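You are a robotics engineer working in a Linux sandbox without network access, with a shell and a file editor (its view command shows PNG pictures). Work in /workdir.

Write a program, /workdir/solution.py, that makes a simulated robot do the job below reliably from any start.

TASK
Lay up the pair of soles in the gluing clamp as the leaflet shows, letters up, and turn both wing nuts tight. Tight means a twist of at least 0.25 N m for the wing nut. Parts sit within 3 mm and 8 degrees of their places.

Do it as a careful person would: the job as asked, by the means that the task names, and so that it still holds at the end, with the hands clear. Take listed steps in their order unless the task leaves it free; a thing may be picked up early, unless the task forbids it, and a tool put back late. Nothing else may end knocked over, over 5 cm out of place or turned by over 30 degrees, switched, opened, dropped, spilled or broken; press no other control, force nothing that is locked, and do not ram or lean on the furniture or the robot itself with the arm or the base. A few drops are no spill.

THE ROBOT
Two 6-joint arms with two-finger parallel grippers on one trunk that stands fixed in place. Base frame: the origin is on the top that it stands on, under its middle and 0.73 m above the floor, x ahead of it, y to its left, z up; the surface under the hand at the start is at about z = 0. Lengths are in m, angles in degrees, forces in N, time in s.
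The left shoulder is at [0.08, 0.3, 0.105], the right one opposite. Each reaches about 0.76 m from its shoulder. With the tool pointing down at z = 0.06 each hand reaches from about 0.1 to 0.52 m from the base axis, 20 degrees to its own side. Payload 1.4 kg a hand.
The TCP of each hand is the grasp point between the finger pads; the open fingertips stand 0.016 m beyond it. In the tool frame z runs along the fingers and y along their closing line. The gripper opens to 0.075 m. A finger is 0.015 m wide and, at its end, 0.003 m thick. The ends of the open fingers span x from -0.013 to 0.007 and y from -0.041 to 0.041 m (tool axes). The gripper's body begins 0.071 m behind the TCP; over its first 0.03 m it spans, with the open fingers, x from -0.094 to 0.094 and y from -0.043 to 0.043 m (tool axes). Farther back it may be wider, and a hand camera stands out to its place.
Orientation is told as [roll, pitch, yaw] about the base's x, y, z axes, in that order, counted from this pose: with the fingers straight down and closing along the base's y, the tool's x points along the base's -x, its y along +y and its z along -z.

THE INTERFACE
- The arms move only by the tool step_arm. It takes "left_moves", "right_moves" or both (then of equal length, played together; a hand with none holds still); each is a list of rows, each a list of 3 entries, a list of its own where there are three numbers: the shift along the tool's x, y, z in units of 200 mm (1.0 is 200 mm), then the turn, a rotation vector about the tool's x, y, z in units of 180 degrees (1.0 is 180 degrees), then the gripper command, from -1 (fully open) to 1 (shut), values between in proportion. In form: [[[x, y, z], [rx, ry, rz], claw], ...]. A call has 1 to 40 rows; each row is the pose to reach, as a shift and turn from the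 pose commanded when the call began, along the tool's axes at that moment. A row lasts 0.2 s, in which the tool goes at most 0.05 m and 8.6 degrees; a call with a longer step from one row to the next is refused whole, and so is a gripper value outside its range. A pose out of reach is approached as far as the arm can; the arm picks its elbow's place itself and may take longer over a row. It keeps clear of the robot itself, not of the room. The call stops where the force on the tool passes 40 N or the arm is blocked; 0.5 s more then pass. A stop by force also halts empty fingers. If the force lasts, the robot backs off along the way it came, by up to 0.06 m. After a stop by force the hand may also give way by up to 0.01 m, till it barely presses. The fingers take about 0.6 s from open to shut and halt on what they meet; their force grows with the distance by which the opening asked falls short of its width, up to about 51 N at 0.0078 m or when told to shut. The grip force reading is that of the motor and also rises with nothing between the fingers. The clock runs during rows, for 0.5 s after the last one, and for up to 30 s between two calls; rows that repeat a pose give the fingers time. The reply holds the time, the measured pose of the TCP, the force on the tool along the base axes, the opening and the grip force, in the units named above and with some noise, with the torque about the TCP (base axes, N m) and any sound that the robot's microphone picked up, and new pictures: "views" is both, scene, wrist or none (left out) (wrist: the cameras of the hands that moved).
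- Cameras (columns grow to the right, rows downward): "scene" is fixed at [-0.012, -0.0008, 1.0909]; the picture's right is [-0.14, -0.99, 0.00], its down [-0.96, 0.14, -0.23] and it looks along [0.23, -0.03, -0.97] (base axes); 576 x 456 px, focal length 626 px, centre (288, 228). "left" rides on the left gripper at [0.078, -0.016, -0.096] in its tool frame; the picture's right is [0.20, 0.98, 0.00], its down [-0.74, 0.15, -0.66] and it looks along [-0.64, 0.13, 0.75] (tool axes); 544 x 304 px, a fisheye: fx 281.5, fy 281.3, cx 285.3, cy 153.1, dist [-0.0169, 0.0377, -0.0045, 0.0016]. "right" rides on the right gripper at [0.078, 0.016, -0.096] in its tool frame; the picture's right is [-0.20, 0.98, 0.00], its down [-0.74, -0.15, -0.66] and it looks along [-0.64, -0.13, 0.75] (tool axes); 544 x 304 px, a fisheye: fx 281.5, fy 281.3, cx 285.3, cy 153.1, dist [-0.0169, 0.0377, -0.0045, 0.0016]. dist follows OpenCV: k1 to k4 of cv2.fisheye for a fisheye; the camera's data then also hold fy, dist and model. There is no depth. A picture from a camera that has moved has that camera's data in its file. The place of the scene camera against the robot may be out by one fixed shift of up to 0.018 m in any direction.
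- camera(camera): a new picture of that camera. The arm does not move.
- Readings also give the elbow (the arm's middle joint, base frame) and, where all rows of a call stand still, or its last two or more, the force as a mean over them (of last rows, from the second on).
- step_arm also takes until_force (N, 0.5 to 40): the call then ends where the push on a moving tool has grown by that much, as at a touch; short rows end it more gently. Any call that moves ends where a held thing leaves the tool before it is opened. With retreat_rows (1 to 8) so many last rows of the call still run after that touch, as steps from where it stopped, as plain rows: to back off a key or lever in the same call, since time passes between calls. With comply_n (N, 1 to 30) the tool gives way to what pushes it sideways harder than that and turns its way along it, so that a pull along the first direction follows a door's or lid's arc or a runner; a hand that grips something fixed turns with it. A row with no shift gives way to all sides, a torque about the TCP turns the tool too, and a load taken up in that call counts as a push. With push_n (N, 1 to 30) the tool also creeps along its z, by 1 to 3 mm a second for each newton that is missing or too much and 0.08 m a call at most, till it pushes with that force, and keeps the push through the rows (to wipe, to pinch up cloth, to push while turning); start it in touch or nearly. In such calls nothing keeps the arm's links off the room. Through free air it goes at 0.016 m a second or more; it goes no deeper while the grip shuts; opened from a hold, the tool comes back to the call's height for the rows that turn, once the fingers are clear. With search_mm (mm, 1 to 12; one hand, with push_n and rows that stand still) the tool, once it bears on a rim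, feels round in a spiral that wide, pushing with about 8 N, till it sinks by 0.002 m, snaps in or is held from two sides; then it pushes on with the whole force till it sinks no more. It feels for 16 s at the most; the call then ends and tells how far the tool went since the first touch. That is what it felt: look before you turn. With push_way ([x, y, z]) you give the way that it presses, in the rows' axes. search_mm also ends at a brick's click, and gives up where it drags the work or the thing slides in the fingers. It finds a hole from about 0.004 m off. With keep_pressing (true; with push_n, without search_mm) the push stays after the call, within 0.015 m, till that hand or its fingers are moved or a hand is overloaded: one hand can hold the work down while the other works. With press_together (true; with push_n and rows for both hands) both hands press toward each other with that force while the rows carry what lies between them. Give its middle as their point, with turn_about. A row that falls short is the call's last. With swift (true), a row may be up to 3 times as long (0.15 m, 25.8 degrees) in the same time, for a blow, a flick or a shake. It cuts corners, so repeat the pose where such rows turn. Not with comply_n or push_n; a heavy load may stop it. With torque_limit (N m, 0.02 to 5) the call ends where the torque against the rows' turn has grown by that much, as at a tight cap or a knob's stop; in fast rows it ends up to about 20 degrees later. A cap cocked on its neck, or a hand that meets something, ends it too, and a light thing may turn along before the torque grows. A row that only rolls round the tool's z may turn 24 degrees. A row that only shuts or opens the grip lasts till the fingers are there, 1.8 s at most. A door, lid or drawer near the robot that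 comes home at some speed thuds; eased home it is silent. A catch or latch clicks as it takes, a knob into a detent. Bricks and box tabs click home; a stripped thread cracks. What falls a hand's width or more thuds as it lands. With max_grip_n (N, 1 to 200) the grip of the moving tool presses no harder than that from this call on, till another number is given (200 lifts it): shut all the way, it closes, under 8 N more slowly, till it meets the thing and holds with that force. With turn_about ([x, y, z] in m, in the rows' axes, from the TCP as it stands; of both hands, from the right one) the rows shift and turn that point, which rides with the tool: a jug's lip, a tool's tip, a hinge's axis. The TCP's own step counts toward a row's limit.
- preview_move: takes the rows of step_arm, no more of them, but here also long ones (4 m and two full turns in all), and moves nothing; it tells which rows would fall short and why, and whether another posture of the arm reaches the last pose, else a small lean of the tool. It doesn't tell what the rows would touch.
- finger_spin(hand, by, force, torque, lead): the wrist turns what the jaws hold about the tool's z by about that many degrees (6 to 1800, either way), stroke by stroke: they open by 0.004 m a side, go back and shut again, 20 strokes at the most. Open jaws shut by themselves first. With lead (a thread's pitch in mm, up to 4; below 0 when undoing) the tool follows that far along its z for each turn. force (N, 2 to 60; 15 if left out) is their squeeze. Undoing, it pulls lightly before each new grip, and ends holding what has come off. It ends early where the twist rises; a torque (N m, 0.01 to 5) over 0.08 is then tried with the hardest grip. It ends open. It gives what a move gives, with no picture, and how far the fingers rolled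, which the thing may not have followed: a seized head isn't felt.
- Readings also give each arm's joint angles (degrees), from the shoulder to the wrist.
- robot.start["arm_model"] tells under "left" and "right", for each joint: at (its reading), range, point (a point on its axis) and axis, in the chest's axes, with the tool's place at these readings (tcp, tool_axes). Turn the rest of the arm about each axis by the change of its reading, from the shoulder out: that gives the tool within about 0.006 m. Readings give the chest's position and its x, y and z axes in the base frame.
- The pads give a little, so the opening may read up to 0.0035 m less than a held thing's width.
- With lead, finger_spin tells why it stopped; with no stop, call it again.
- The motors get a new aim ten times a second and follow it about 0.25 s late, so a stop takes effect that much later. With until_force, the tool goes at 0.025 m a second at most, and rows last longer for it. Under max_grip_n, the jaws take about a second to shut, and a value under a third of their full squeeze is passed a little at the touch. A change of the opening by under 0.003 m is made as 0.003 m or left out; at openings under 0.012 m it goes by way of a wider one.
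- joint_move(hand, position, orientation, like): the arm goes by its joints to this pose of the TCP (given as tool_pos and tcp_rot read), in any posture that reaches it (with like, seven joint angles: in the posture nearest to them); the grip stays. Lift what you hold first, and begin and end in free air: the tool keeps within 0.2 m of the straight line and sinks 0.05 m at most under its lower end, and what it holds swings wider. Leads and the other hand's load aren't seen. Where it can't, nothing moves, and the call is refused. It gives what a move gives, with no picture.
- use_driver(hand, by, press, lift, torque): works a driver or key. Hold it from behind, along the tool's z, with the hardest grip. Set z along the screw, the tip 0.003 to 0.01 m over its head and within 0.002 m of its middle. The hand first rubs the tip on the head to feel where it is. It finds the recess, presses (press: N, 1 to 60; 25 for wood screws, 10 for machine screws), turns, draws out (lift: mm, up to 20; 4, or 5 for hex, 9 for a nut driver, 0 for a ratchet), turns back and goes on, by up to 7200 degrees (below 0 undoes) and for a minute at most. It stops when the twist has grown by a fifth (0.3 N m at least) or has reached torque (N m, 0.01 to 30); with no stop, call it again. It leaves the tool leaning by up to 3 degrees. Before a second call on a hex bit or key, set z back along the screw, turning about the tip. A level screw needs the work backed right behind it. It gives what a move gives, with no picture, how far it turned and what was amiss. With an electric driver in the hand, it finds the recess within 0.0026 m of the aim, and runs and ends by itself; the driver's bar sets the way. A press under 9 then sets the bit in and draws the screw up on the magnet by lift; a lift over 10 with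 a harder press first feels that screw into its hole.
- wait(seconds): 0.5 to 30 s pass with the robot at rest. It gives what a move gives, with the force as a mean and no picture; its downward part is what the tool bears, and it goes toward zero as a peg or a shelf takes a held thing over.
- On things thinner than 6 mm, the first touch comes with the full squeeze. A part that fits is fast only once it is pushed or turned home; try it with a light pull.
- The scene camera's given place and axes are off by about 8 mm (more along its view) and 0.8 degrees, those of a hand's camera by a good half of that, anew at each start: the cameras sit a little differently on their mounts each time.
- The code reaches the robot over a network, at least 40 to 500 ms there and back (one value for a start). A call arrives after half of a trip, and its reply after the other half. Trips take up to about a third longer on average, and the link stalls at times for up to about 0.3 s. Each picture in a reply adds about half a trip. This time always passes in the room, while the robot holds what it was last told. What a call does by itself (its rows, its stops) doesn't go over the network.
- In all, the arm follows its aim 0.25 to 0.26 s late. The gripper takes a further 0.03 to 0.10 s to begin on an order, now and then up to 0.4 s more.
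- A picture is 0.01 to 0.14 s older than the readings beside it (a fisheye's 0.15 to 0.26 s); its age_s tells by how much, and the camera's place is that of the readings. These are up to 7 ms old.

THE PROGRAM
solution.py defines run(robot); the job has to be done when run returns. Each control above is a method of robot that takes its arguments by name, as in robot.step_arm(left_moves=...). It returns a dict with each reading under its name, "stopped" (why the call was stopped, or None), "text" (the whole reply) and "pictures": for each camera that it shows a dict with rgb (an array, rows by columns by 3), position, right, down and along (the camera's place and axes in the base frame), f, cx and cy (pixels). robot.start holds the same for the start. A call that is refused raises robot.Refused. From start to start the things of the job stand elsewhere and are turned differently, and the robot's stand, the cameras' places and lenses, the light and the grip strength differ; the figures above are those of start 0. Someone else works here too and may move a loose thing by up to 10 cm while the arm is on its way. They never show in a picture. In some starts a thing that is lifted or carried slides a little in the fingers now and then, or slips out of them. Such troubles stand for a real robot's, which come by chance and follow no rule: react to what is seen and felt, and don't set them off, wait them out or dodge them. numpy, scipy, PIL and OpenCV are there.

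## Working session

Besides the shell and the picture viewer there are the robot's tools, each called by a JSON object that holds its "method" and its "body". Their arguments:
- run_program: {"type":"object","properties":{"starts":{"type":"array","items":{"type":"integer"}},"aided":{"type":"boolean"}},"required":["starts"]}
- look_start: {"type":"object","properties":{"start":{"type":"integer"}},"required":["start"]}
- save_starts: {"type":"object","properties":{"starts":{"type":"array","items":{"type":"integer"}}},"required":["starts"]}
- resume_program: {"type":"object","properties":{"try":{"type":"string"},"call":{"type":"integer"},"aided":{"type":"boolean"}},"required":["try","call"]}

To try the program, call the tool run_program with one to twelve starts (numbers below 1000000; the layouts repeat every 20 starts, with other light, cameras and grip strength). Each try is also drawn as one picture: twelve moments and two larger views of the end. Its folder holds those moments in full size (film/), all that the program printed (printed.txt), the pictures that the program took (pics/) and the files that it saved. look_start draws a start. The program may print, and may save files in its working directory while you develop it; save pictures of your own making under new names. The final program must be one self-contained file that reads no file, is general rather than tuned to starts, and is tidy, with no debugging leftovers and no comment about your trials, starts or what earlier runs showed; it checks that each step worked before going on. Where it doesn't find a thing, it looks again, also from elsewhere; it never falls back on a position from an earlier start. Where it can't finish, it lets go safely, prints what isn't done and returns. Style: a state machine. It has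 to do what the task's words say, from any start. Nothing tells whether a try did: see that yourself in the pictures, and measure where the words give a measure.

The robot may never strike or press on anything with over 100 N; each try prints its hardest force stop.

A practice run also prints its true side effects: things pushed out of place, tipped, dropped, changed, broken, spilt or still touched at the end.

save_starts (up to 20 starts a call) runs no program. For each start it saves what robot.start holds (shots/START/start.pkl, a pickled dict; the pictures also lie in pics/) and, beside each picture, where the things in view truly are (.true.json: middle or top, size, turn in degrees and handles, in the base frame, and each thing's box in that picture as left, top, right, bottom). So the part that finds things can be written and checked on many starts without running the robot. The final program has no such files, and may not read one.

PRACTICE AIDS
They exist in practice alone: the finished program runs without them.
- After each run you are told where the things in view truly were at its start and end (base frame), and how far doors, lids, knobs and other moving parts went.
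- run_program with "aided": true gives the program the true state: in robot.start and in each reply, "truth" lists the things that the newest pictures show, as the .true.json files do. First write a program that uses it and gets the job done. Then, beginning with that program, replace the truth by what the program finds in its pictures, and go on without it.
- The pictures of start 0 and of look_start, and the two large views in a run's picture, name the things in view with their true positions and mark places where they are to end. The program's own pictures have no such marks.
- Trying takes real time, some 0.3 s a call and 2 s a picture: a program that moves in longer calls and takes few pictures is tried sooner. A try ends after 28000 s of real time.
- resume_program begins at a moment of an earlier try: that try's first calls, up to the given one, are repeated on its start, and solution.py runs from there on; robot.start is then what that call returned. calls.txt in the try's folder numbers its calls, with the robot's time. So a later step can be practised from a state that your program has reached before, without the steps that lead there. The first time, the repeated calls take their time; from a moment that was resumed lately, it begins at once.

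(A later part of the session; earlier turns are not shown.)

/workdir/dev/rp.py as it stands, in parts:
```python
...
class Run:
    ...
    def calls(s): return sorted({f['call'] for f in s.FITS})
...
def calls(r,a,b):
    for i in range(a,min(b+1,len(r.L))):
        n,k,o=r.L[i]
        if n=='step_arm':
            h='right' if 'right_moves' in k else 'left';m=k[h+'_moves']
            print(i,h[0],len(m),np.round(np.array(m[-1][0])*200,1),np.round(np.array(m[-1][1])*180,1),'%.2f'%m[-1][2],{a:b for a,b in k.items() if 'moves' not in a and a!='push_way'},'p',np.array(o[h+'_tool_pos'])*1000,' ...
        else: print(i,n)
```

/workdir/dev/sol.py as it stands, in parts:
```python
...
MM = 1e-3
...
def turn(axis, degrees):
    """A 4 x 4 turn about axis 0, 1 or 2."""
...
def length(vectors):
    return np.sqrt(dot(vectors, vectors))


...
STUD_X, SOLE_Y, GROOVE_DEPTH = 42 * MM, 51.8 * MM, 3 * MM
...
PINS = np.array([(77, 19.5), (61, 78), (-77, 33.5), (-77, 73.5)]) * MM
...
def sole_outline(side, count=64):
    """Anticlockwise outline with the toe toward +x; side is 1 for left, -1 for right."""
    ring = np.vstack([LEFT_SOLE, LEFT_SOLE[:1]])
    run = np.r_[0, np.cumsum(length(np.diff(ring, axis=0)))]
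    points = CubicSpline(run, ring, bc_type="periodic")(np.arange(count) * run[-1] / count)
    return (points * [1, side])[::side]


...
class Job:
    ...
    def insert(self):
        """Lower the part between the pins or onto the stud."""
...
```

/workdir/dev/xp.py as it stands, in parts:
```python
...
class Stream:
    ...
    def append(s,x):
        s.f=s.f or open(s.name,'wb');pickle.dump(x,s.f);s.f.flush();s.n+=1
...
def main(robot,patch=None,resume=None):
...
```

View /workdir/runs/040_start611/film.png

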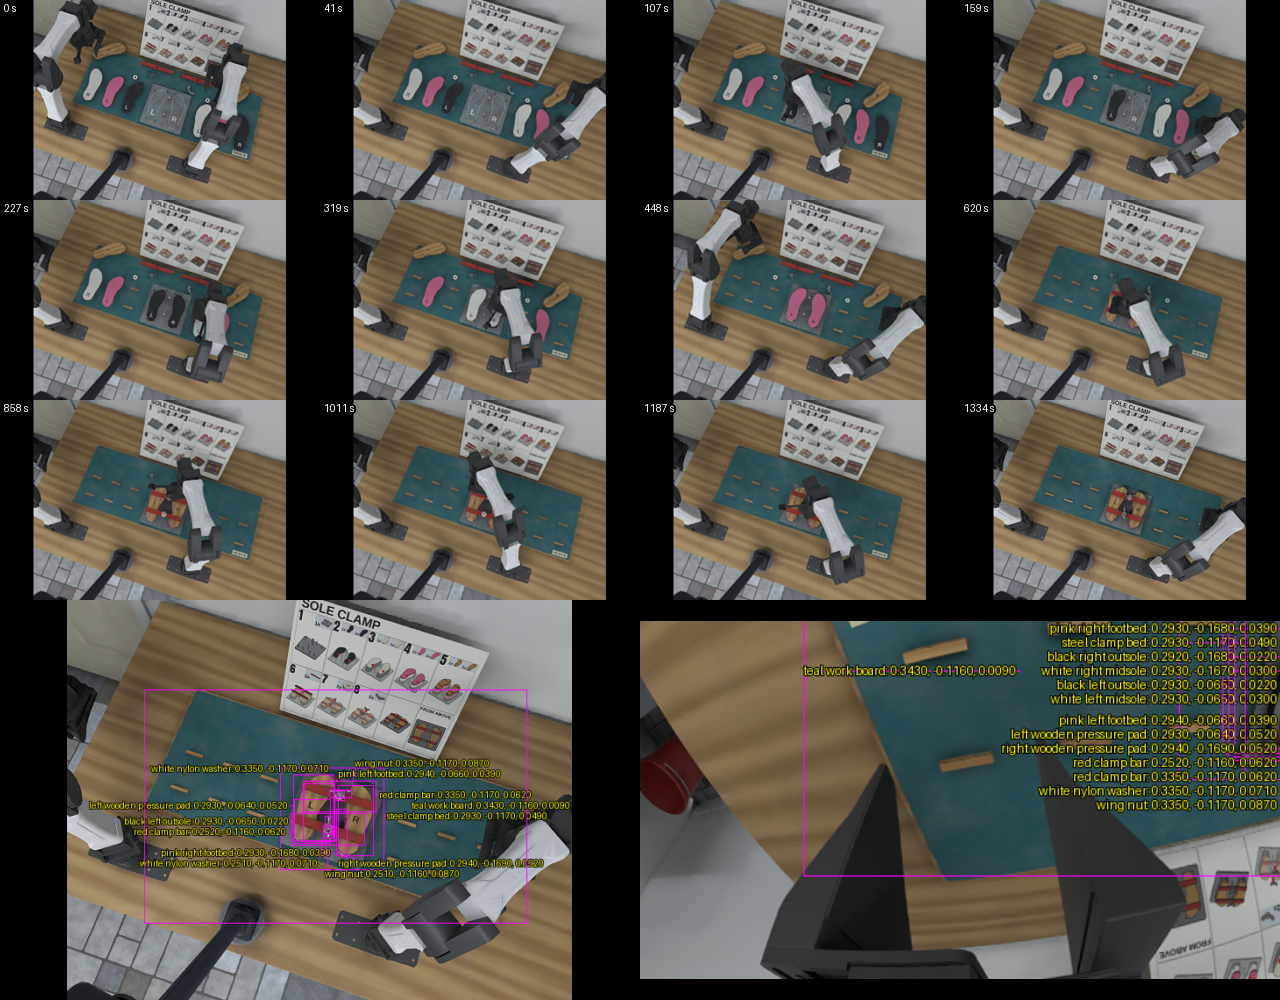

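```bash
cd /workdir/dev; export OMP_NUM_THREADS=1 OPENBLAS_NUM_THREADS=1; python3 - <<'E'
from sol import *
ring=sole_outline(1,800);worst=0;W=[]
for yaw in np.arange(-4,4.1,.25):
  R=ring@turn(2,yaw)[:2,:2].T
  for x in np.arange(-4,4.1,.25):
    for y in np.arange(-4,4.1,.25):
        P=R+[x*MM,y*MM+SOLE_Y]
        if all(cv2.pointPolygonTest(np.float32(P*1e3),tuple(map(float,p*1e3)),True)<-3 for p in PINS): W.append((x,y,yaw))
W=np.array(W);print('free range',W.min(0),W.max(0),'max dist',length(W[:,:2]).max())
E
grep -H "STOP" ../runs/03[049]_*/trace.txt | grep -v -i -E "torque|twist|left the tool" | cut -c1-170 | head -20; for s in 604 611; do ls ../runs/040_start$s/pics | head -4; ls ../runs/040_start$s/pics | wc -l; cat ../runs/040_start$s/printed.txt; done
```

```text
free range [-1.25 -1.5  -1.5 ] [1.75 1.   1.25] max dist 2.3048861143232218
../runs/030_start212/trace.txt:[581] STOP stopped in row 1 (right hand): the force on the tool passed its limit at 58 N (the readings are from after the stop); the comman
000_left.json
000_left.png
000_right.json
000_right.png
276
The soles are laid up and both wing nuts are tight
000_left.json
000_left.png
000_right.json
000_right.png
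304
The right outsole slipped out of the fingers
The left pad slipped out of the fingers
The soles are laid up and both wing nuts are tight
```

```bash
cd /workdir; cat > solution.py <<'E'
import os; os.environ['OMP_NUM_THREADS']=os.environ['OPENBLAS_NUM_THREADS']='1'
import sys; sys.path.insert(0,'/workdir/dev')
from xp import *
def run(robot): main(robot)
E
cmp dev/sol.py bak/solution_040.py && echo same
```

```text
same
```

{"method": "run_program", "body": {"starts": [604,611,608,609]}}

```text
start 604: the program ran to its end; ended at 1233 s after 654 calls; force stops 0; side effects: none; picture: runs/041_start604/film.png
truly, at the start (base frame, m): steel clamp bed middle [0.293, -0.116, 0.049], turned -90.0 degrees; black left outsole middle [0.291, 0.058, 0.021], turned -3.0 degrees; white left midsole middle [0.291, -0.292, 0.022], turned 2.0 degrees; pink left footbed middle [0.291, 0.156, 0.021], turned -2.0 degrees; left wooden pressure pad middle [0.452, 0.212, 0.019], turned 90.0 degrees; black right outsole middle [0.291, -0.485, 0.021], turned 3.0 degrees; white right midsole middle [0.291, 0.257, 0.022], turned -2.0 degrees; pink right footbed middle [0.291, -0.387, 0.021], turned 2.0 degrees; right wooden pressure pad middle [0.48, -0.447, 0.019], turned 136.0 degrees; red clamp bar middle [0.48, -0.011, 0.015], turned -90.0 degrees; white nylon washer middle [0.416, -0.294, 0.014], turned -126.0 degrees; red clamp bar middle [0.48, -0.221, 0.015], turned -90.0 degrees; white nylon washer middle [0.419, -0.1, 0.014], turned 26.0 degrees; wing nut middle [0.431, 0.004, 0.022], turned -90.0 degrees; wing nut middle [0.431, -0.236, 0.022], turned -90.0 degrees; teal work board middle [0.343, -0.116, 0.009], turned -90.0 degrees
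truly, at the end (base frame, m): steel clamp bed middle [0.293, -0.117, 0.049], turned -90.0 degrees; black left outsole middle [0.292, -0.064, 0.022], turned 0.0 degrees; white left midsole middle [0.293, -0.065, 0.03], turned 0.0 degrees; pink left footbed middle [0.293, -0.065, 0.039], turned 1.0 degrees; left wooden pressure pad middle [0.294, -0.065, 0.052], turned 0.0 degrees; black right outsole middle [0.291, -0.168, 0.022], turned -1.0 degrees; white right midsole middle [0.293, -0.168, 0.03], turned 0.0 degrees; pink right footbed middle [0.294, -0.167, 0.039], turned -1.0 degrees; right wooden pressure pad middle [0.294, -0.169, 0.052], turned 1.0 degrees; red clamp bar middle [0.335, -0.116, 0.062], turned -90.0 degrees; white nylon washer middle [0.251, -0.116, 0.071], turned 91.0 degrees; red clamp bar middle [0.251, -0.117, 0.062], turned 90.0 degrees; white nylon washer middle [0.335, -0.116, 0.071], turned -164.0 degrees; wing nut middle [0.335, -0.117, 0.087], turned -80.0 degrees; wing nut middle [0.251, -0.116, 0.087], turned 177.0 degrees; teal work board middle [0.343, -0.116, 0.009], turned -90.0 degrees
[654] The soles are laid up and both wing nuts are tight

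start 611: the program ran to its end; ended at 1244 s after 619 calls; force stops 0; side effects: none; picture: runs/041_start611/film.png
truly, at the start (base frame, m): steel clamp bed middle [0.293, -0.116, 0.049], turned -90.0 degrees; black left outsole middle [0.291, 0.058, 0.021], turned -3.0 degrees; white left midsole middle [0.291, -0.292, 0.022], turned 2.0 degrees; pink left footbed middle [0.291, 0.156, 0.021], turned -2.0 degrees; left wooden pressure pad middle [0.485, 0.249, 0.019], turned -49.0 degrees; black right outsole middle [0.291, -0.485, 0.021], turned 3.0 degrees; white right midsole middle [0.291, 0.257, 0.022], turned -2.0 degrees; pink right footbed middle [0.291, -0.387, 0.021], turned 2.0 degrees; right wooden pressure pad middle [0.464, -0.424, 0.019], turned -35.0 degrees; red clamp bar middle [0.48, -0.011, 0.015], turned -90.0 degrees; white nylon washer middle [0.395, 0.077, 0.014], turned 74.0 degrees; red clamp bar middle [0.48, -0.221, 0.015], turned -90.0 degrees; white nylon washer middle [0.396, -0.295, 0.014], turned -10.0 degrees; wing nut middle [0.431, 0.004, 0.022], turned -90.0 degrees; wing nut middle [0.415, -0.199, 0.019], turned 47.0 degrees; teal work board middle [0.343, -0.116, 0.009], turned -90.0 degrees
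truly, at the end (base frame, m): steel clamp bed middle [0.293, -0.117, 0.049], turned -90.0 degrees; black left outsole middle [0.292, -0.065, 0.022], turned 0.0 degrees; white left midsole middle [0.293, -0.065, 0.031], turned 0.0 degrees; pink left footbed middle [0.293, -0.066, 0.039], turned 0.0 degrees; left wooden pressure pad middle [0.293, -0.065, 0.052], turned 0.0 degrees; black right outsole middle [0.293, -0.169, 0.022], turned -1.0 degrees; white right midsole middle [0.294, -0.169, 0.03], turned -1.0 degrees; pink right footbed middle [0.293, -0.167, 0.039], turned -1.0 degrees; right wooden pressure pad middle [0.294, -0.17, 0.052], turned 0.0 degrees; red clamp bar middle [0.252, -0.117, 0.062], turned -89.0 degrees; white nylon washer middle [0.252, -0.117, 0.071], turned 73.0 degrees; red clamp bar middle [0.335, -0.116, 0.062], turned 90.0 degrees; white nylon washer middle [0.334, -0.117, 0.071], turned 19.0 degrees; wing nut middle [0.251, -0.117, 0.087], turned -157.0 degrees; wing nut middle [0.335, -0.117, 0.087], turned -47.0 degrees; teal work board middle [0.343, -0.116, 0.009], turned -90.0 degrees
[619] The soles are laid up and both wing nuts are tight

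start 608: the program ran to its end; ended at 2213 s after 952 calls; force stops 0; side effects: none; picture: runs/041_start608/film.png
truly, at the start (base frame, m): steel clamp bed middle [0.293, -0.116, 0.049], turned -90.0 degrees; black left outsole middle [0.291, 0.058, 0.021], turned -3.0 degrees; white left midsole middle [0.291, -0.292, 0.022], turned 2.0 degrees; pink left footbed middle [0.291, 0.156, 0.021], turned -2.0 degrees; left wooden pressure pad middle [0.452, 0.212, 0.019], turned 90.0 degrees; black right outsole middle [0.291, -0.485, 0.021], turned 3.0 degrees; white right midsole middle [0.291, 0.257, 0.022], turned -2.0 degrees; pink right footbed middle [0.291, -0.387, 0.021], turned 2.0 degrees; right wooden pressure pad middle [0.455, -0.466, 0.019], turned -101.0 degrees; red clamp bar middle [0.48, -0.011, 0.015], turned -90.0 degrees; white nylon washer middle [0.417, -0.049, 0.014], turned 40.0 degrees; red clamp bar middle [0.48, -0.221, 0.015], turned -90.0 degrees; white nylon washer middle [0.409, -0.115, 0.014], turned 83.0 degrees; wing nut middle [0.431, 0.004, 0.022], turned -90.0 degrees; wing nut middle [0.421, -0.281, 0.019], turned -50.0 degrees; teal work board middle [0.343, -0.116, 0.009], turned -90.0 degrees
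truly, at the end (base frame, m): steel clamp bed middle [0.32, -0.114, 0.049], turned -91.0 degrees; black left outsole middle [0.32, -0.062, 0.022], turned 0.0 degrees; white left midsole middle [0.32, -0.063, 0.03], turned -1.0 degrees; pink left footbed middle [0.321, -0.063, 0.039], turned -1.0 degrees; left wooden pressure pad middle [0.321, -0.062, 0.052], turned -2.0 degrees; black right outsole middle [0.317, -0.167, 0.022], turned -2.0 degrees; white right midsole middle [0.318, -0.166, 0.03], turned -1.0 degrees; pink right footbed middle [0.318, -0.166, 0.039], turned -1.0 degrees; right wooden pressure pad middle [0.319, -0.165, 0.052], turned -1.0 degrees; red clamp bar middle [0.362, -0.115, 0.062], turned -91.0 degrees; white nylon washer middle [0.277, -0.113, 0.071], turned 67.0 degrees; red clamp bar middle [0.278, -0.114, 0.062], turned 89.0 degrees; white nylon washer middle [0.361, -0.115, 0.071], turned 63.0 degrees; wing nut middle [0.362, -0.115, 0.087], turned -78.0 degrees; wing nut middle [0.278, -0.113, 0.087], turned -171.0 degrees; teal work board middle [0.343, -0.116, 0.009], turned -90.0 degrees
[294] The bar did not go down into its place
[701] The nut did not run down the stud
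[746] The clamp was not found; looking again
[780] No way found to carry the nut
[814] The nut was not found; looking again
[848] No way found to carry the nut
[882] The nut was not found; looking again
[916] The nut was not found; looking again
[950] The nut was not found; looking again
[952] Not done: heel nut

start 609: the program ran to its end; ended at 1237 s after 591 calls; force stops 0; side effects: none; picture: runs/041_start609/film.png
truly, at the start (base frame, m): steel clamp bed middle [0.254, -0.082, 0.049], turned 2.0 degrees; black left outsole middle [0.291, 0.058, 0.021], turned -3.0 degrees; white left midsole middle [0.291, -0.292, 0.022], turned 2.0 degrees; pink left footbed middle [0.291, 0.156, 0.021], turned -2.0 degrees; left wooden pressure pad middle [0.476, 0.233, 0.019], turned 164.0 degrees; black right outsole middle [0.291, -0.485, 0.021], turned 3.0 degrees; white right midsole middle [0.291, 0.257, 0.022], turned -2.0 degrees; pink right footbed middle [0.291, -0.387, 0.021], turned 2.0 degrees; right wooden pressure pad middle [0.492, -0.479, 0.019], turned 179.0 degrees; red clamp bar middle [0.48, -0.011, 0.015], turned -90.0 degrees; white nylon washer middle [0.431, -0.081, 0.014], turned -90.0 degrees; red clamp bar middle [0.48, -0.221, 0.015], turned -90.0 degrees; white nylon washer middle [0.431, -0.151, 0.014], turned -90.0 degrees; wing nut middle [0.431, 0.004, 0.022], turned -90.0 degrees; wing nut middle [0.431, -0.236, 0.022], turned -90.0 degrees; teal work board middle [0.343, -0.116, 0.009], turned -90.0 degrees
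truly, at the end (base frame, m): steel clamp bed middle [0.254, -0.082, 0.049], turned 2.0 degrees; black left outsole middle [0.202, -0.085, 0.022], turned 92.0 degrees; white left midsole middle [0.202, -0.085, 0.031], turned 92.0 degrees; left wooden pressure pad middle [0.201, -0.084, 0.052], turned 91.0 degrees; black right outsole middle [0.306, -0.081, 0.022], turned 91.0 degrees; white right midsole middle [0.305, -0.082, 0.031], turned 92.0 degrees; pink right footbed middle [0.306, -0.081, 0.04], turned 91.0 degrees; right wooden pressure pad middle [0.305, -0.081, 0.052], turned 91.0 degrees; red clamp bar middle [0.252, -0.041, 0.062], turned -179.0 degrees; white nylon washer middle [0.252, -0.041, 0.071], turned -66.0 degrees; red clamp bar middle [0.254, -0.125, 0.062], turned -178.0 degrees; white nylon washer middle [0.256, -0.125, 0.071], turned 144.0 degrees; wing nut middle [0.252, -0.04, 0.087], turned -118.0 degrees; wing nut middle [0.255, -0.124, 0.087], turned -38.0 degrees; teal work board middle [0.343, -0.116, 0.009], turned -90.0 degrees
[591] The soles are laid up and both wing nuts are tight
```

```bash
cd /workdir; cp bak/solution_040.py solution.py; grep -H "STOP" runs/041_*/trace.txt | grep -v -i -E "torque|twist" | cut -c1-190 | head -20; grep -H "##.*did not\|slipped" runs/041_*/trace.txt
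```

```text
runs/041_start608/trace.txt:[680] STOP stopped in row 33 (right hand): the held thing left the tool; the commanded pose is now the measured one
runs/041_start608/trace.txt:[689] STOP stopped in row 5 (right hand): the held thing left the tool; the commanded pose is now the measured one
runs/041_start608/trace.txt:[294] ## The bar did not go down into its place
runs/041_start608/trace.txt:[701] ## The nut did not run down the stud
```

```bash
cd /workdir; awk '/Step: heel nut/,0' runs/041_start608/trace.txt | cut -c1-150 | head -110
```

```text
[558] ## Step: heel nut
[558] leg right relay grasp (-1.0 16.0 5.5 | yaw 0.0 tilt 90.0) to (459.7 -273.9 18.9 | yaw 119.9 tilt 30.0)
[560]  fit bed q0.74 n163 d1.6mm 0.3deg
[560]  fit nut q0.88 n74 d2.8mm 10.4deg (425.3 -274.3 18.2 | yaw -50.5 tilt 88.7)
[560] approach -> plan
[560] leg right relay grasp (-1.0 16.0 5.5 | yaw 0.0 tilt 90.0) to (459.7 -273.8 18.9 | yaw 119.9 tilt 30.0)
[562]  fit bed q0.76 n155 d0.4mm 0.1deg
[562]  fit nut q0.86 n49 d1.3mm 2.4deg (425.5 -273.1 17.9 | yaw -50.7 tilt 88.0)
[564]  fit bed q0.77 n154 d1.7mm 0.2deg
[564]  fit nut q0.97 n37 d0.6mm 2.0deg (426.2 -273.0 17.8 | yaw -51.6 tilt 88.0)
[568] grip width 10.1 inhand (-0.8 16.3 5.4 | yaw -0.1 tilt 90.2)
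[570]  fit bed q0.00 n0 d0.0mm 0.0deg
[570] carry -> set_right
[579] set_right -> plan
[579] leg right final grasp (0.0 -0.0 18.5 | yaw 180.0 tilt 0.0) to (248.3 -118.4 83.2 | yaw -70.4 tilt 0.2)
[581]  fit bed q0.82 n205 d2.3mm 0.3deg
[581]  fit nut q0.79 n62 d4.5mm 1.4deg (460.8 -270.7 9.6 | yaw 118.5 tilt 0.1)
[583]  fit bed q0.83 n171 d1.0mm 0.0deg
[583]  fit nut q0.79 n61 d0.7mm 0.2deg (460.9 -270.3 9.6 | yaw 118.3 tilt 0.1)
[588]  fit nut q0.71 n58 d0.9mm 0.6deg (461.2 -268.9 27.8 | yaw 118.0 tilt 0.4)
[588]  fit nut q0.69 n59 d0.7mm 1.1deg (461.0 -269.0 27.7 | yaw 118.0 tilt 1.0)
[588] grip width 15.7 inhand (0.2 0.7 19.2 | yaw -180.0 tilt 0.4)
[591]  fit bed q0.70 n391 d2.5mm 0.1deg
[591]  fit nut q0.37 n71 d0.0mm 0.0deg seat(0.2 2.0 17.9 | yaw -160.5 tilt 0.1)
[591]  fit nut q0.34 n71 d0.0mm 0.0deg seat(0.2 2.0 17.9 | yaw -160.5 tilt 0.1)
[593]  fit bed q0.73 n377 d0.7mm 0.0deg
[593]  fit nut q0.29 n70 d0.0mm 0.0deg seat(-0.2 0.8 13.5 | yaw -159.9 tilt 0.1)
[593]  fit nut q0.31 n62 d0.0mm 0.0deg seat(-0.2 0.8 13.5 | yaw -159.9 tilt 0.1)
[609]  fit bed q0.71 n393 d1.1mm 0.3deg
[609]  fit nut q0.27 n56 d0.0mm 0.0deg seat(-0.7 0.6 0.2 | yaw -159.9 tilt 0.3)
[609]  fit nut q0.42 n43 d0.0mm 0.0deg seat(-0.7 0.6 0.2 | yaw -159.9 tilt 0.3)
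[609] insert -> start_thread
[609] start_thread -> run_down
[610] ## stroke 0 180 z -0.9 [-0.06  0.08  0.08] [ 2.4 -1.5  6.6]
[615] ## stroke 1 180 z -3.2 [-0.01  0.11 -0.04] [-0.7 -3.1  3.9]
[621] ## stroke 2 180 z -3.3 [-0.09  0.16  0.06] [2.7 1.  1.1]
[624]  fit bed q0.64 n466 d1.8mm 0.2deg
[627] ## stroke 3 180 z -2.1 [-0.04  0.02  0.03] [3.2 1.7 0.3]
[632] ## stroke 4 180 z -2.8 [-0.08  0.02  0.04] [ 2.3  3.2 -0.2]
[637] ## stroke 5 180 z -3.1 [0.01 0.07 0.05] [ 3.2  0.1 -0.9]
[640]  fit bed q0.62 n456 d2.1mm 0.3deg
[643] ## stroke 6 179 z -3.2 [-0.12 -0.06  0.07] [ 2.6  2.8 -0.1]
[648] ## stroke 7 180 z -4.3 [-0.29  0.04  0.09] [4.7 3.7 0.5]
[653] ## stroke 8 180 z -5.9 [-0.18  0.07  0.06] [0.4 0.4 0.4]
[656]  fit bed q0.63 n459 d2.0mm 0.3deg
[660] ## stroke 9 179 z -5.7 [-0.04  0.12  0.05] [ 1.7  2.1 -1. ]
[665] ## stroke 10 180 z -6.1 [-0.27  0.01  0.08] [3.  3.5 1.5]
[670] ## stroke 11 179 z -7.6 [0.   0.11 0.11] [ 2.2  1.4 -0.1]
[673]  fit bed q0.63 n455 d1.9mm 0.2deg
[677] STOP stopped in row 6 (right hand): the torque grew by the amount asked; the commanded pose is now the measured one
[677] run_down -> tighten
[678] STOP stopped in row 26 (right hand): the torque grew by the amount asked; the commanded pose is now the measured one
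[680] STOP stopped in row 33 (right hand): the held thing left the tool; the commanded pose is now the measured one
[683] ## tighten 12 178 [-0.05  0.04  0.  ] [1.6 0.9 3.3]
[683] tighten -> regrip
[683] ## stroke 12 178 z -1.2 [-0.05  0.04  0.  ] [1.6 0.9 3.3]
[688] regrip -> tighten
[689] STOP stopped in row 5 (right hand): the held thing left the tool; the commanded pose is now the measured one
[696] ## tighten 13 179 [-0.05  0.02  0.04] [ 1.1 -0.3 -0.2]
[696] tighten -> regrip
[696] ## stroke 13 179 z 7.9 [-0.05  0.02  0.04] [ 1.1 -0.3 -0.2]
[701] regrip -> leave_nut
[701] ## The nut did not run down the stud
[703] leave_nut -> search
[706]  fit bed q0.21 n592 d0.0mm 0.0deg
[708]  fit bed q0.12 n590 d0.0mm 0.0deg
[710]  fit bed q0.27 n591 d0.0mm 0.0deg
[712]  fit bed q0.20 n627 d0.0mm 0.0deg
[712]    cand nut q0.61 (413.3 -96.6 17.7 | yaw -164.3 tilt 85.7)
[712] search -> survey
[746] ## The clamp was not found; looking again
[746] survey -> survey
[780] survey: bed (316.3 -116.7 10.3 | yaw -1.2 tilt 0.0) board (339.7 -118.8 -0.3 | yaw 0.1 tilt 0.1) 
     nut (481.5 -449.9 26.3 | yaw 81.4 tilt 133.7)
[780] survey -> plan
[780] ## No way found to carry the nut
[780] plan -> survey
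[814] survey: bed (315.9 -116.6 10.2 | yaw -1.2 tilt 0.1) board (339.5 -118.6 -0.3 | yaw 0.1 tilt 0.2) 
     nut LOST
[814] survey -> plan
[814] ## The nut was not found; looking again
[814] plan -> survey
[848] survey: bed (316.0 -116.5 10.2 | yaw -1.2 tilt 0.1) board (339.4 -118.7 -0.3 | yaw 0.1 tilt 0.2) 
     nut (407.7 -210.1 18.5 | yaw -123.7 tilt 90.9)
[848] survey -> plan
[848] ## No way found to carry the nut
[848] plan -> survey
[882] survey: bed (315.8 -116.5 10.2 | yaw -1.2 tilt 0.1) board (339.4 -118.7 -0.3 | yaw 0.1 tilt 0.3) 
     nut LOST
[882] survey -> plan
[882] ## The nut was not found; looking again
[882] plan -> survey
[916] survey: bed (315.6 -117.0 10.2 | yaw -1.1 tilt 0.1) board (339.4 -118.8 -0.3 | yaw 0.1 tilt 0.3) 
     nut LOST
[916] survey -> plan
[916] ## The nut was not found; looking again
[916] plan -> survey
[950] survey: bed (315.8 -116.8 10.2 | yaw -1.2 tilt 0.1) board (339.3 -118.8 -0.3 | yaw 0.1 tilt 0.3) 
     nut LOST
[950] survey -> plan
[950] ## The nut was not found; looking again
[950] plan -> survey
[950] survey: bed (315.8 -116.8 10.2 | yaw -1.2 tilt 0.1) board (339.3 -118.8 -0.3 | yaw 0.1 tilt 0.3) 
     nut LOST
[950] survey -> give_up
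[950] give_up -> finish
[952] ## Not done: heel nut
[952] finish -> None
[952] wall 3446s clock 2212.8 cpu 743
```

```bash
cd /workdir/dev; export OMP_NUM_THREADS=1 OPENBLAS_NUM_THREADS=1; python3 - <<'E'
from rp import *
r=Run('041_start608');calls(r,670,703)
for i in (678,680,689): print(i,r.L[i][2]['text'][-330:].replace('\n',' | '))
E
awk '/Step: toe nut/,/Step: heel nut/' ../runs/041_start608/trace.txt | grep -E "tighten|STOP|stroke 1[0-9]" | cut -c1-120
```

```text
670 r 26 [-4.   0.2  0.6] [ -0.1  -0.2 179.9] 1.00 {'torque_limit': 0.25} p [ 251.  -113.1   98.7] F [2.2, 1.4, -0.1] T [0.0, 0.11, 0.11] w 0.015 51.2 
671 r 2 [0. 0. 0.] [0. 0. 0.] -0.60 {'max_grip_n': 200} p [ 249.8 -114.4   99.3] F [2.4, 1.5, 0.3] T [0.04, 0.02, 0.02] w 0.0598 0.0 
672 r 25 [-3.6 -0.7 -0.7] [   0.2    0.5 -179.6] -0.60 {} p [ 248.7 -118.1   98.7] F [1.5, 1.6, 1.1] T [-0.02, 0.0, 0.02] w 0.0598 0.0 
673 camera
674 r 2 [-0.3 -1.9 -1.1] [ 0.3 -0.1 -0.1] -0.60 {} p [ 249.5 -116.5  100.1] F [-0.3, 0.0, -0.5] T [0.03, 0.0, -0.02] w 0.0598 0.0 
675 r 2 [ 0.3 -0.5 -0.1] [ 0. -0. -0.] -0.60 {} p [ 249.8 -116.7  100. ] F [-1.0, -2.1, 0.4] T [0.01, 0.02, 0.02] w 0.0598 0.0 
676 r 2 [0. 0. 0.] [0. 0. 0.] 1.00 {'max_grip_n': 200} p [ 250.8 -116.5  101.1] F [-1.2, -0.8, 0.6] T [-0.01, -0.01, -0.05] w 0.015 51.5 
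677 r 26 [-2.8 -0.8 -0.3] [   0.4    1.  -179.8] 1.00 {'torque_limit': 0.25} p [ 249.8 -116.5  101. ] F [0.8, 2.8, 3.4] T [0.04, -0.23, -0.06] w 0.0147 51.1 stopped in row 6 (right hand): the torque grew by the amount asked; the commanded pose is now the measured one
678 r 37 [-0.3  0.9  0.1] [-0.3 -0.5 60. ] 1.00 {'torque_limit': 0.5} p [ 249.5 -116.4  100.9] F [-1.0, 0.1, 0.3] T [-0.02, -0.2, 0.02] w 0.0147 50.9 stopped in row 26 (right hand): the torque grew by the amount asked; the commanded pose is now the measured one
679 r 2 [ 0.   0.1 -0. ] [-0.  -0.1  5. ] 1.00 {} p [ 249.7 -116.8  100.9] F [0.0, 3.4, 1.6] T [-0.21, -0.31, 0.42] w 0.0147 50.9 
680 r 36 [0.3 0.6 0.1] [-0.1 -1.1 58.2] 1.00 {'torque_limit': 0.5} p [ 249.6 -115.3  104.7] F [0.3, -1.2, 1.2] T [-0.04, 0.0, 0.05] w 0.0 34.3 stopped in row 33 (right hand): the held thing left the tool; the commanded pose is now the measured one
681 r 2 [-0.  0. -0.] [ 0.  -0.1  5. ] 1.00 {} p [ 250.1 -115.2  105.2] F [2.4, 1.9, 1.2] T [-0.01, 0.02, 0.03] w 0.0 35.0 
682 r 21 [-0.7  0.2 -0.3] [ 0.1 -1.1 36.2] 1.00 {'torque_limit': 0.5} p [ 249.7 -115.8  105.5] F [3.0, 1.1, 1.5] T [0.03, 0.0, 0.06] w 0.0 34.8 
683 r 2 [ 0.  -0.6 -0.3] [ 0.1 -0.1  4.8] 1.00 {} p [ 249.8 -115.7  105.2] F [1.6, 0.9, 3.3] T [-0.05, 0.04, 0.0] w 0.0 34.5 
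684 r 2 [0. 0. 0.] [0. 0. 0.] -0.60 {'max_grip_n': 200} p [ 267.6 -102.5  110.3] F [3.8, 1.6, 4.4] T [-0.02, 0.0, 0.0] w 0.0595 0.1 
685 r 26 [ -8.  -20.8   7.9] [   2.3    9.2 -179.3] -0.60 {} p [ 210.9 -121.1   95.5] F [-6.5, 4.6, 2.8] T [0.15, 0.05, 0.12] w 0.0595 0.1 
686 r 14 [  8.2 -35.8 -10.5] [ 8.9  3.7 -0.2] -0.60 {} p [ 215.2 -120.7   97.7] F [-20.5, 5.1, -0.6] T [0.11, 0.11, 0.31] w 0.0584 0.0 
687 r 13 [  7.4 -32.   -7.4] [ 8.7  2.7 -0.4] -0.60 {} p [ 250.3 -128.7  102.5] F [-15.3, 4.5, -0.5] T [-0.03, 0.27, 0.16] w 0.0588 0.2 
688 r 2 [0. 0. 0.] [0. 0. 0.] 1.00 {'max_grip_n': 200} p [ 270.3 -128.1  107.6] F [-11.8, -2.5, -0.4] T [0.26, -0.01, -0.03] w 0.0129 50.8 
689 r 37 [ 5.2 23.  -1.8] [-5.3  5.2 59.5] 1.00 {'torque_limit': 0.5} p [ 297.1 -125.5  114.5] F [-1.0, 1.2, 0.6] T [0.0, 0.07, 0.01] w 0.0 36.8 stopped in row 5 (right hand): the held thing left the tool; the commanded pose is now the measured one
690 r 2 [ 3.8  2.  -0. ] [-0.6  1.1  4.8] 1.00 {} p [ 294.9 -129.6  113.9] F [-1.0, -1.2, -0.5] T [-0.02, -0.03, 0.03] w 0.0 36.6 
691 r 37 [27.7 39.7 -5.2] [-7.4 13.2 57.8] 1.00 {'torque_limit': 0.5} p [ 260.3 -163.1  113.8] F [0.1, 0.0, 0.2] T [-0.03, -0.03, 0.06] w 0.0 36.6 
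692 r 2 [3.7 1.4 0.1] [-0.5  0.9  4.8] 1.00 {} p [ 256.6 -164.   113.8] F [2.6, 2.1, 0.9] T [-0.02, -0.04, 0.02] w 0.0 36.4 
693 r 37 [28.1 38.7 -5.6] [-7.  13.6 57.9] 1.00 {'torque_limit': 0.5} p [ 212.1 -146.6  113.1] F [1.4, 1.2, 0.8] T [0.0, 0.0, 0.0] w 0.0 37.0 
694 r 2 [3.2 2.2 0.2] [-0.5  1.1  4.8] 1.00 {} p [ 209.6 -143.4  113.6] F [1.7, 0.7, -0.3] T [-0.05, -0.01, 0.01] w 0.0 36.3 
695 r 21 [20.8 17.7 -2.1] [-3.7  7.5 32. ] 1.00 {'torque_limit': 0.5} p [ 201.1 -118.2  113.3] F [-0.8, -1.5, -0.9] T [-0.02, -0.01, 0.04] w 0.0 36.6 
696 r 2 [3.2 1.5 0.2] [-0.4  1.   5. ] 1.00 {} p [ 201.3 -114.5  113.8] F [1.1, -0.3, -0.2] T [-0.05, 0.02, 0.04] w 0.0 37.0 
697 r 2 [0. 0. 0.] [0. 0. 0.] -0.60 {'max_grip_n': 200} p [ 201.  -114.3  113.8] F [0.3, 0.7, 1.1] T [0.0, 0.03, -0.01] w 0.0598 0.1 
698 r 27 [-21.   46.5   0.7] [   9.5  -21.  -176.9] -0.60 {} p [ 249.6 -139.9  105. ] F [2.1, -5.6, 1.6] T [-0.25, -0.23, -0.28] w 0.0598 0.1 
699 r 9 [-20.3  -6.8   2.8] [ 0.9 -5.6 -1.6] -0.60 {} p [ 249.4 -138.2  105. ] F [2.3, -13.8, -1.5] T [-0.18, -0.07, -0.41] w 0.0598 0.1 
700 r 8 [-18.6  -6.5   3.1] [ 1.1 -5.1 -1.3] -0.60 {} p [ 248.9 -136.8  104.6] F [7.1, -15.3, 1.9] T [-0.19, -0.05, -0.54] w 0.0595 0.2 
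701 r 2 [0. 0. 0.] [0. 0. 0.] 1.00 {'max_grip_n': 200} p [ 261.8 -127.5  107.7] F [6.7, -15.9, 12.4] T [0.02, -0.06, -0.14] w 0.0 37.8 
702 r 2 [0. 0. 0.] [0. 0. 0.] 0.33 {'max_grip_n': 200} p [ 250.9 -131.8  107.4] F [3.8, -14.5, 16.3] T [0.11, -0.23, -0.16] w 0.0248 0.1 
703 r 8 [  3.2   1.5 -44.9] [-0.4 -0.   0.1] 0.33 {} p [251.9 -85.9 138.9] F [0.2, 0.0, -0.6] T [-0.02, -0.02, -0.03] w 0.0248 0.1 
678  70.2, 89.1, 7.1] | right_elbow: [0.1008, -0.262, 0.367] | right joints allow a turn about the tool's z of: [110.0, -130.0] | chest position: [0.0, 0.0, 0.1051] | chest axes: [[1.0, 0.0, 0.0], [0.0, 1.0, 0.0], [0.0, 0.0, 1.0]] | stopped in row 26 (right hand): the torque grew by the amount asked; the commanded pose is now the measured one
680 107.8, 69.3, 89.5, 59.7] | right_elbow: [0.0811, -0.2849, 0.369] | right joints allow a turn about the tool's z of: [50.0, -190.0] | chest position: [0.0, 0.0, 0.1051] | chest axes: [[1.0, 0.0, 0.0], [0.0, 1.0, 0.0], [0.0, 0.0, 1.0]] | stopped in row 33 (right hand): the held thing left the tool; the commanded pose is now the measured one
689  106.0, 64.4, 103.7, -53.1] | right_elbow: [0.083, -0.272, 0.369] | right joints allow a turn about the tool's z of: [180.0, -60.0] | chest position: [0.0, 0.0, 0.1051] | chest axes: [[1.0, 0.0, 0.0], [0.0, 1.0, 0.0], [0.0, 0.0, 1.0]] | stopped in row 5 (right hand): the held thing left the tool; the commanded pose is now the measured one
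[533] ## stroke 10 180 z -6.1 [-0.26  0.22  0.02] [3.3 1.7 1.5]
[538] ## stroke 11 180 z -7.4 [-0.26  0.34  0.06] [ 3.9  2.9 -0.1]
[544] STOP stopped in row 15 (right hand): the torque grew by the amount asked; the commanded pose is now the measured o
[544] run_down -> tighten
[545] STOP stopped in row 25 (right hand): the torque grew by the amount asked; the commanded pose is now the measured o
[548] ## tighten 12 174 [-0.38  0.16  0.69] [5.1 3.9 1.9]
[548] tighten -> regrip
[548] ## stroke 12 174 z -6.0 [-0.38  0.16  0.69] [5.1 3.9 1.9]
[552] regrip -> tighten
[553] STOP stopped in row 8 (right hand): the torque grew by the amount asked; the commanded pose is now the measured on
[555] STOP stopped in row 12 (right hand): the torque grew by the amount asked; the commanded pose is now the measured o
[556] ## tighten 13 23 [-0.01 -0.16  0.82] [3.2 4.4 5.3]
[556] tighten -> release
```

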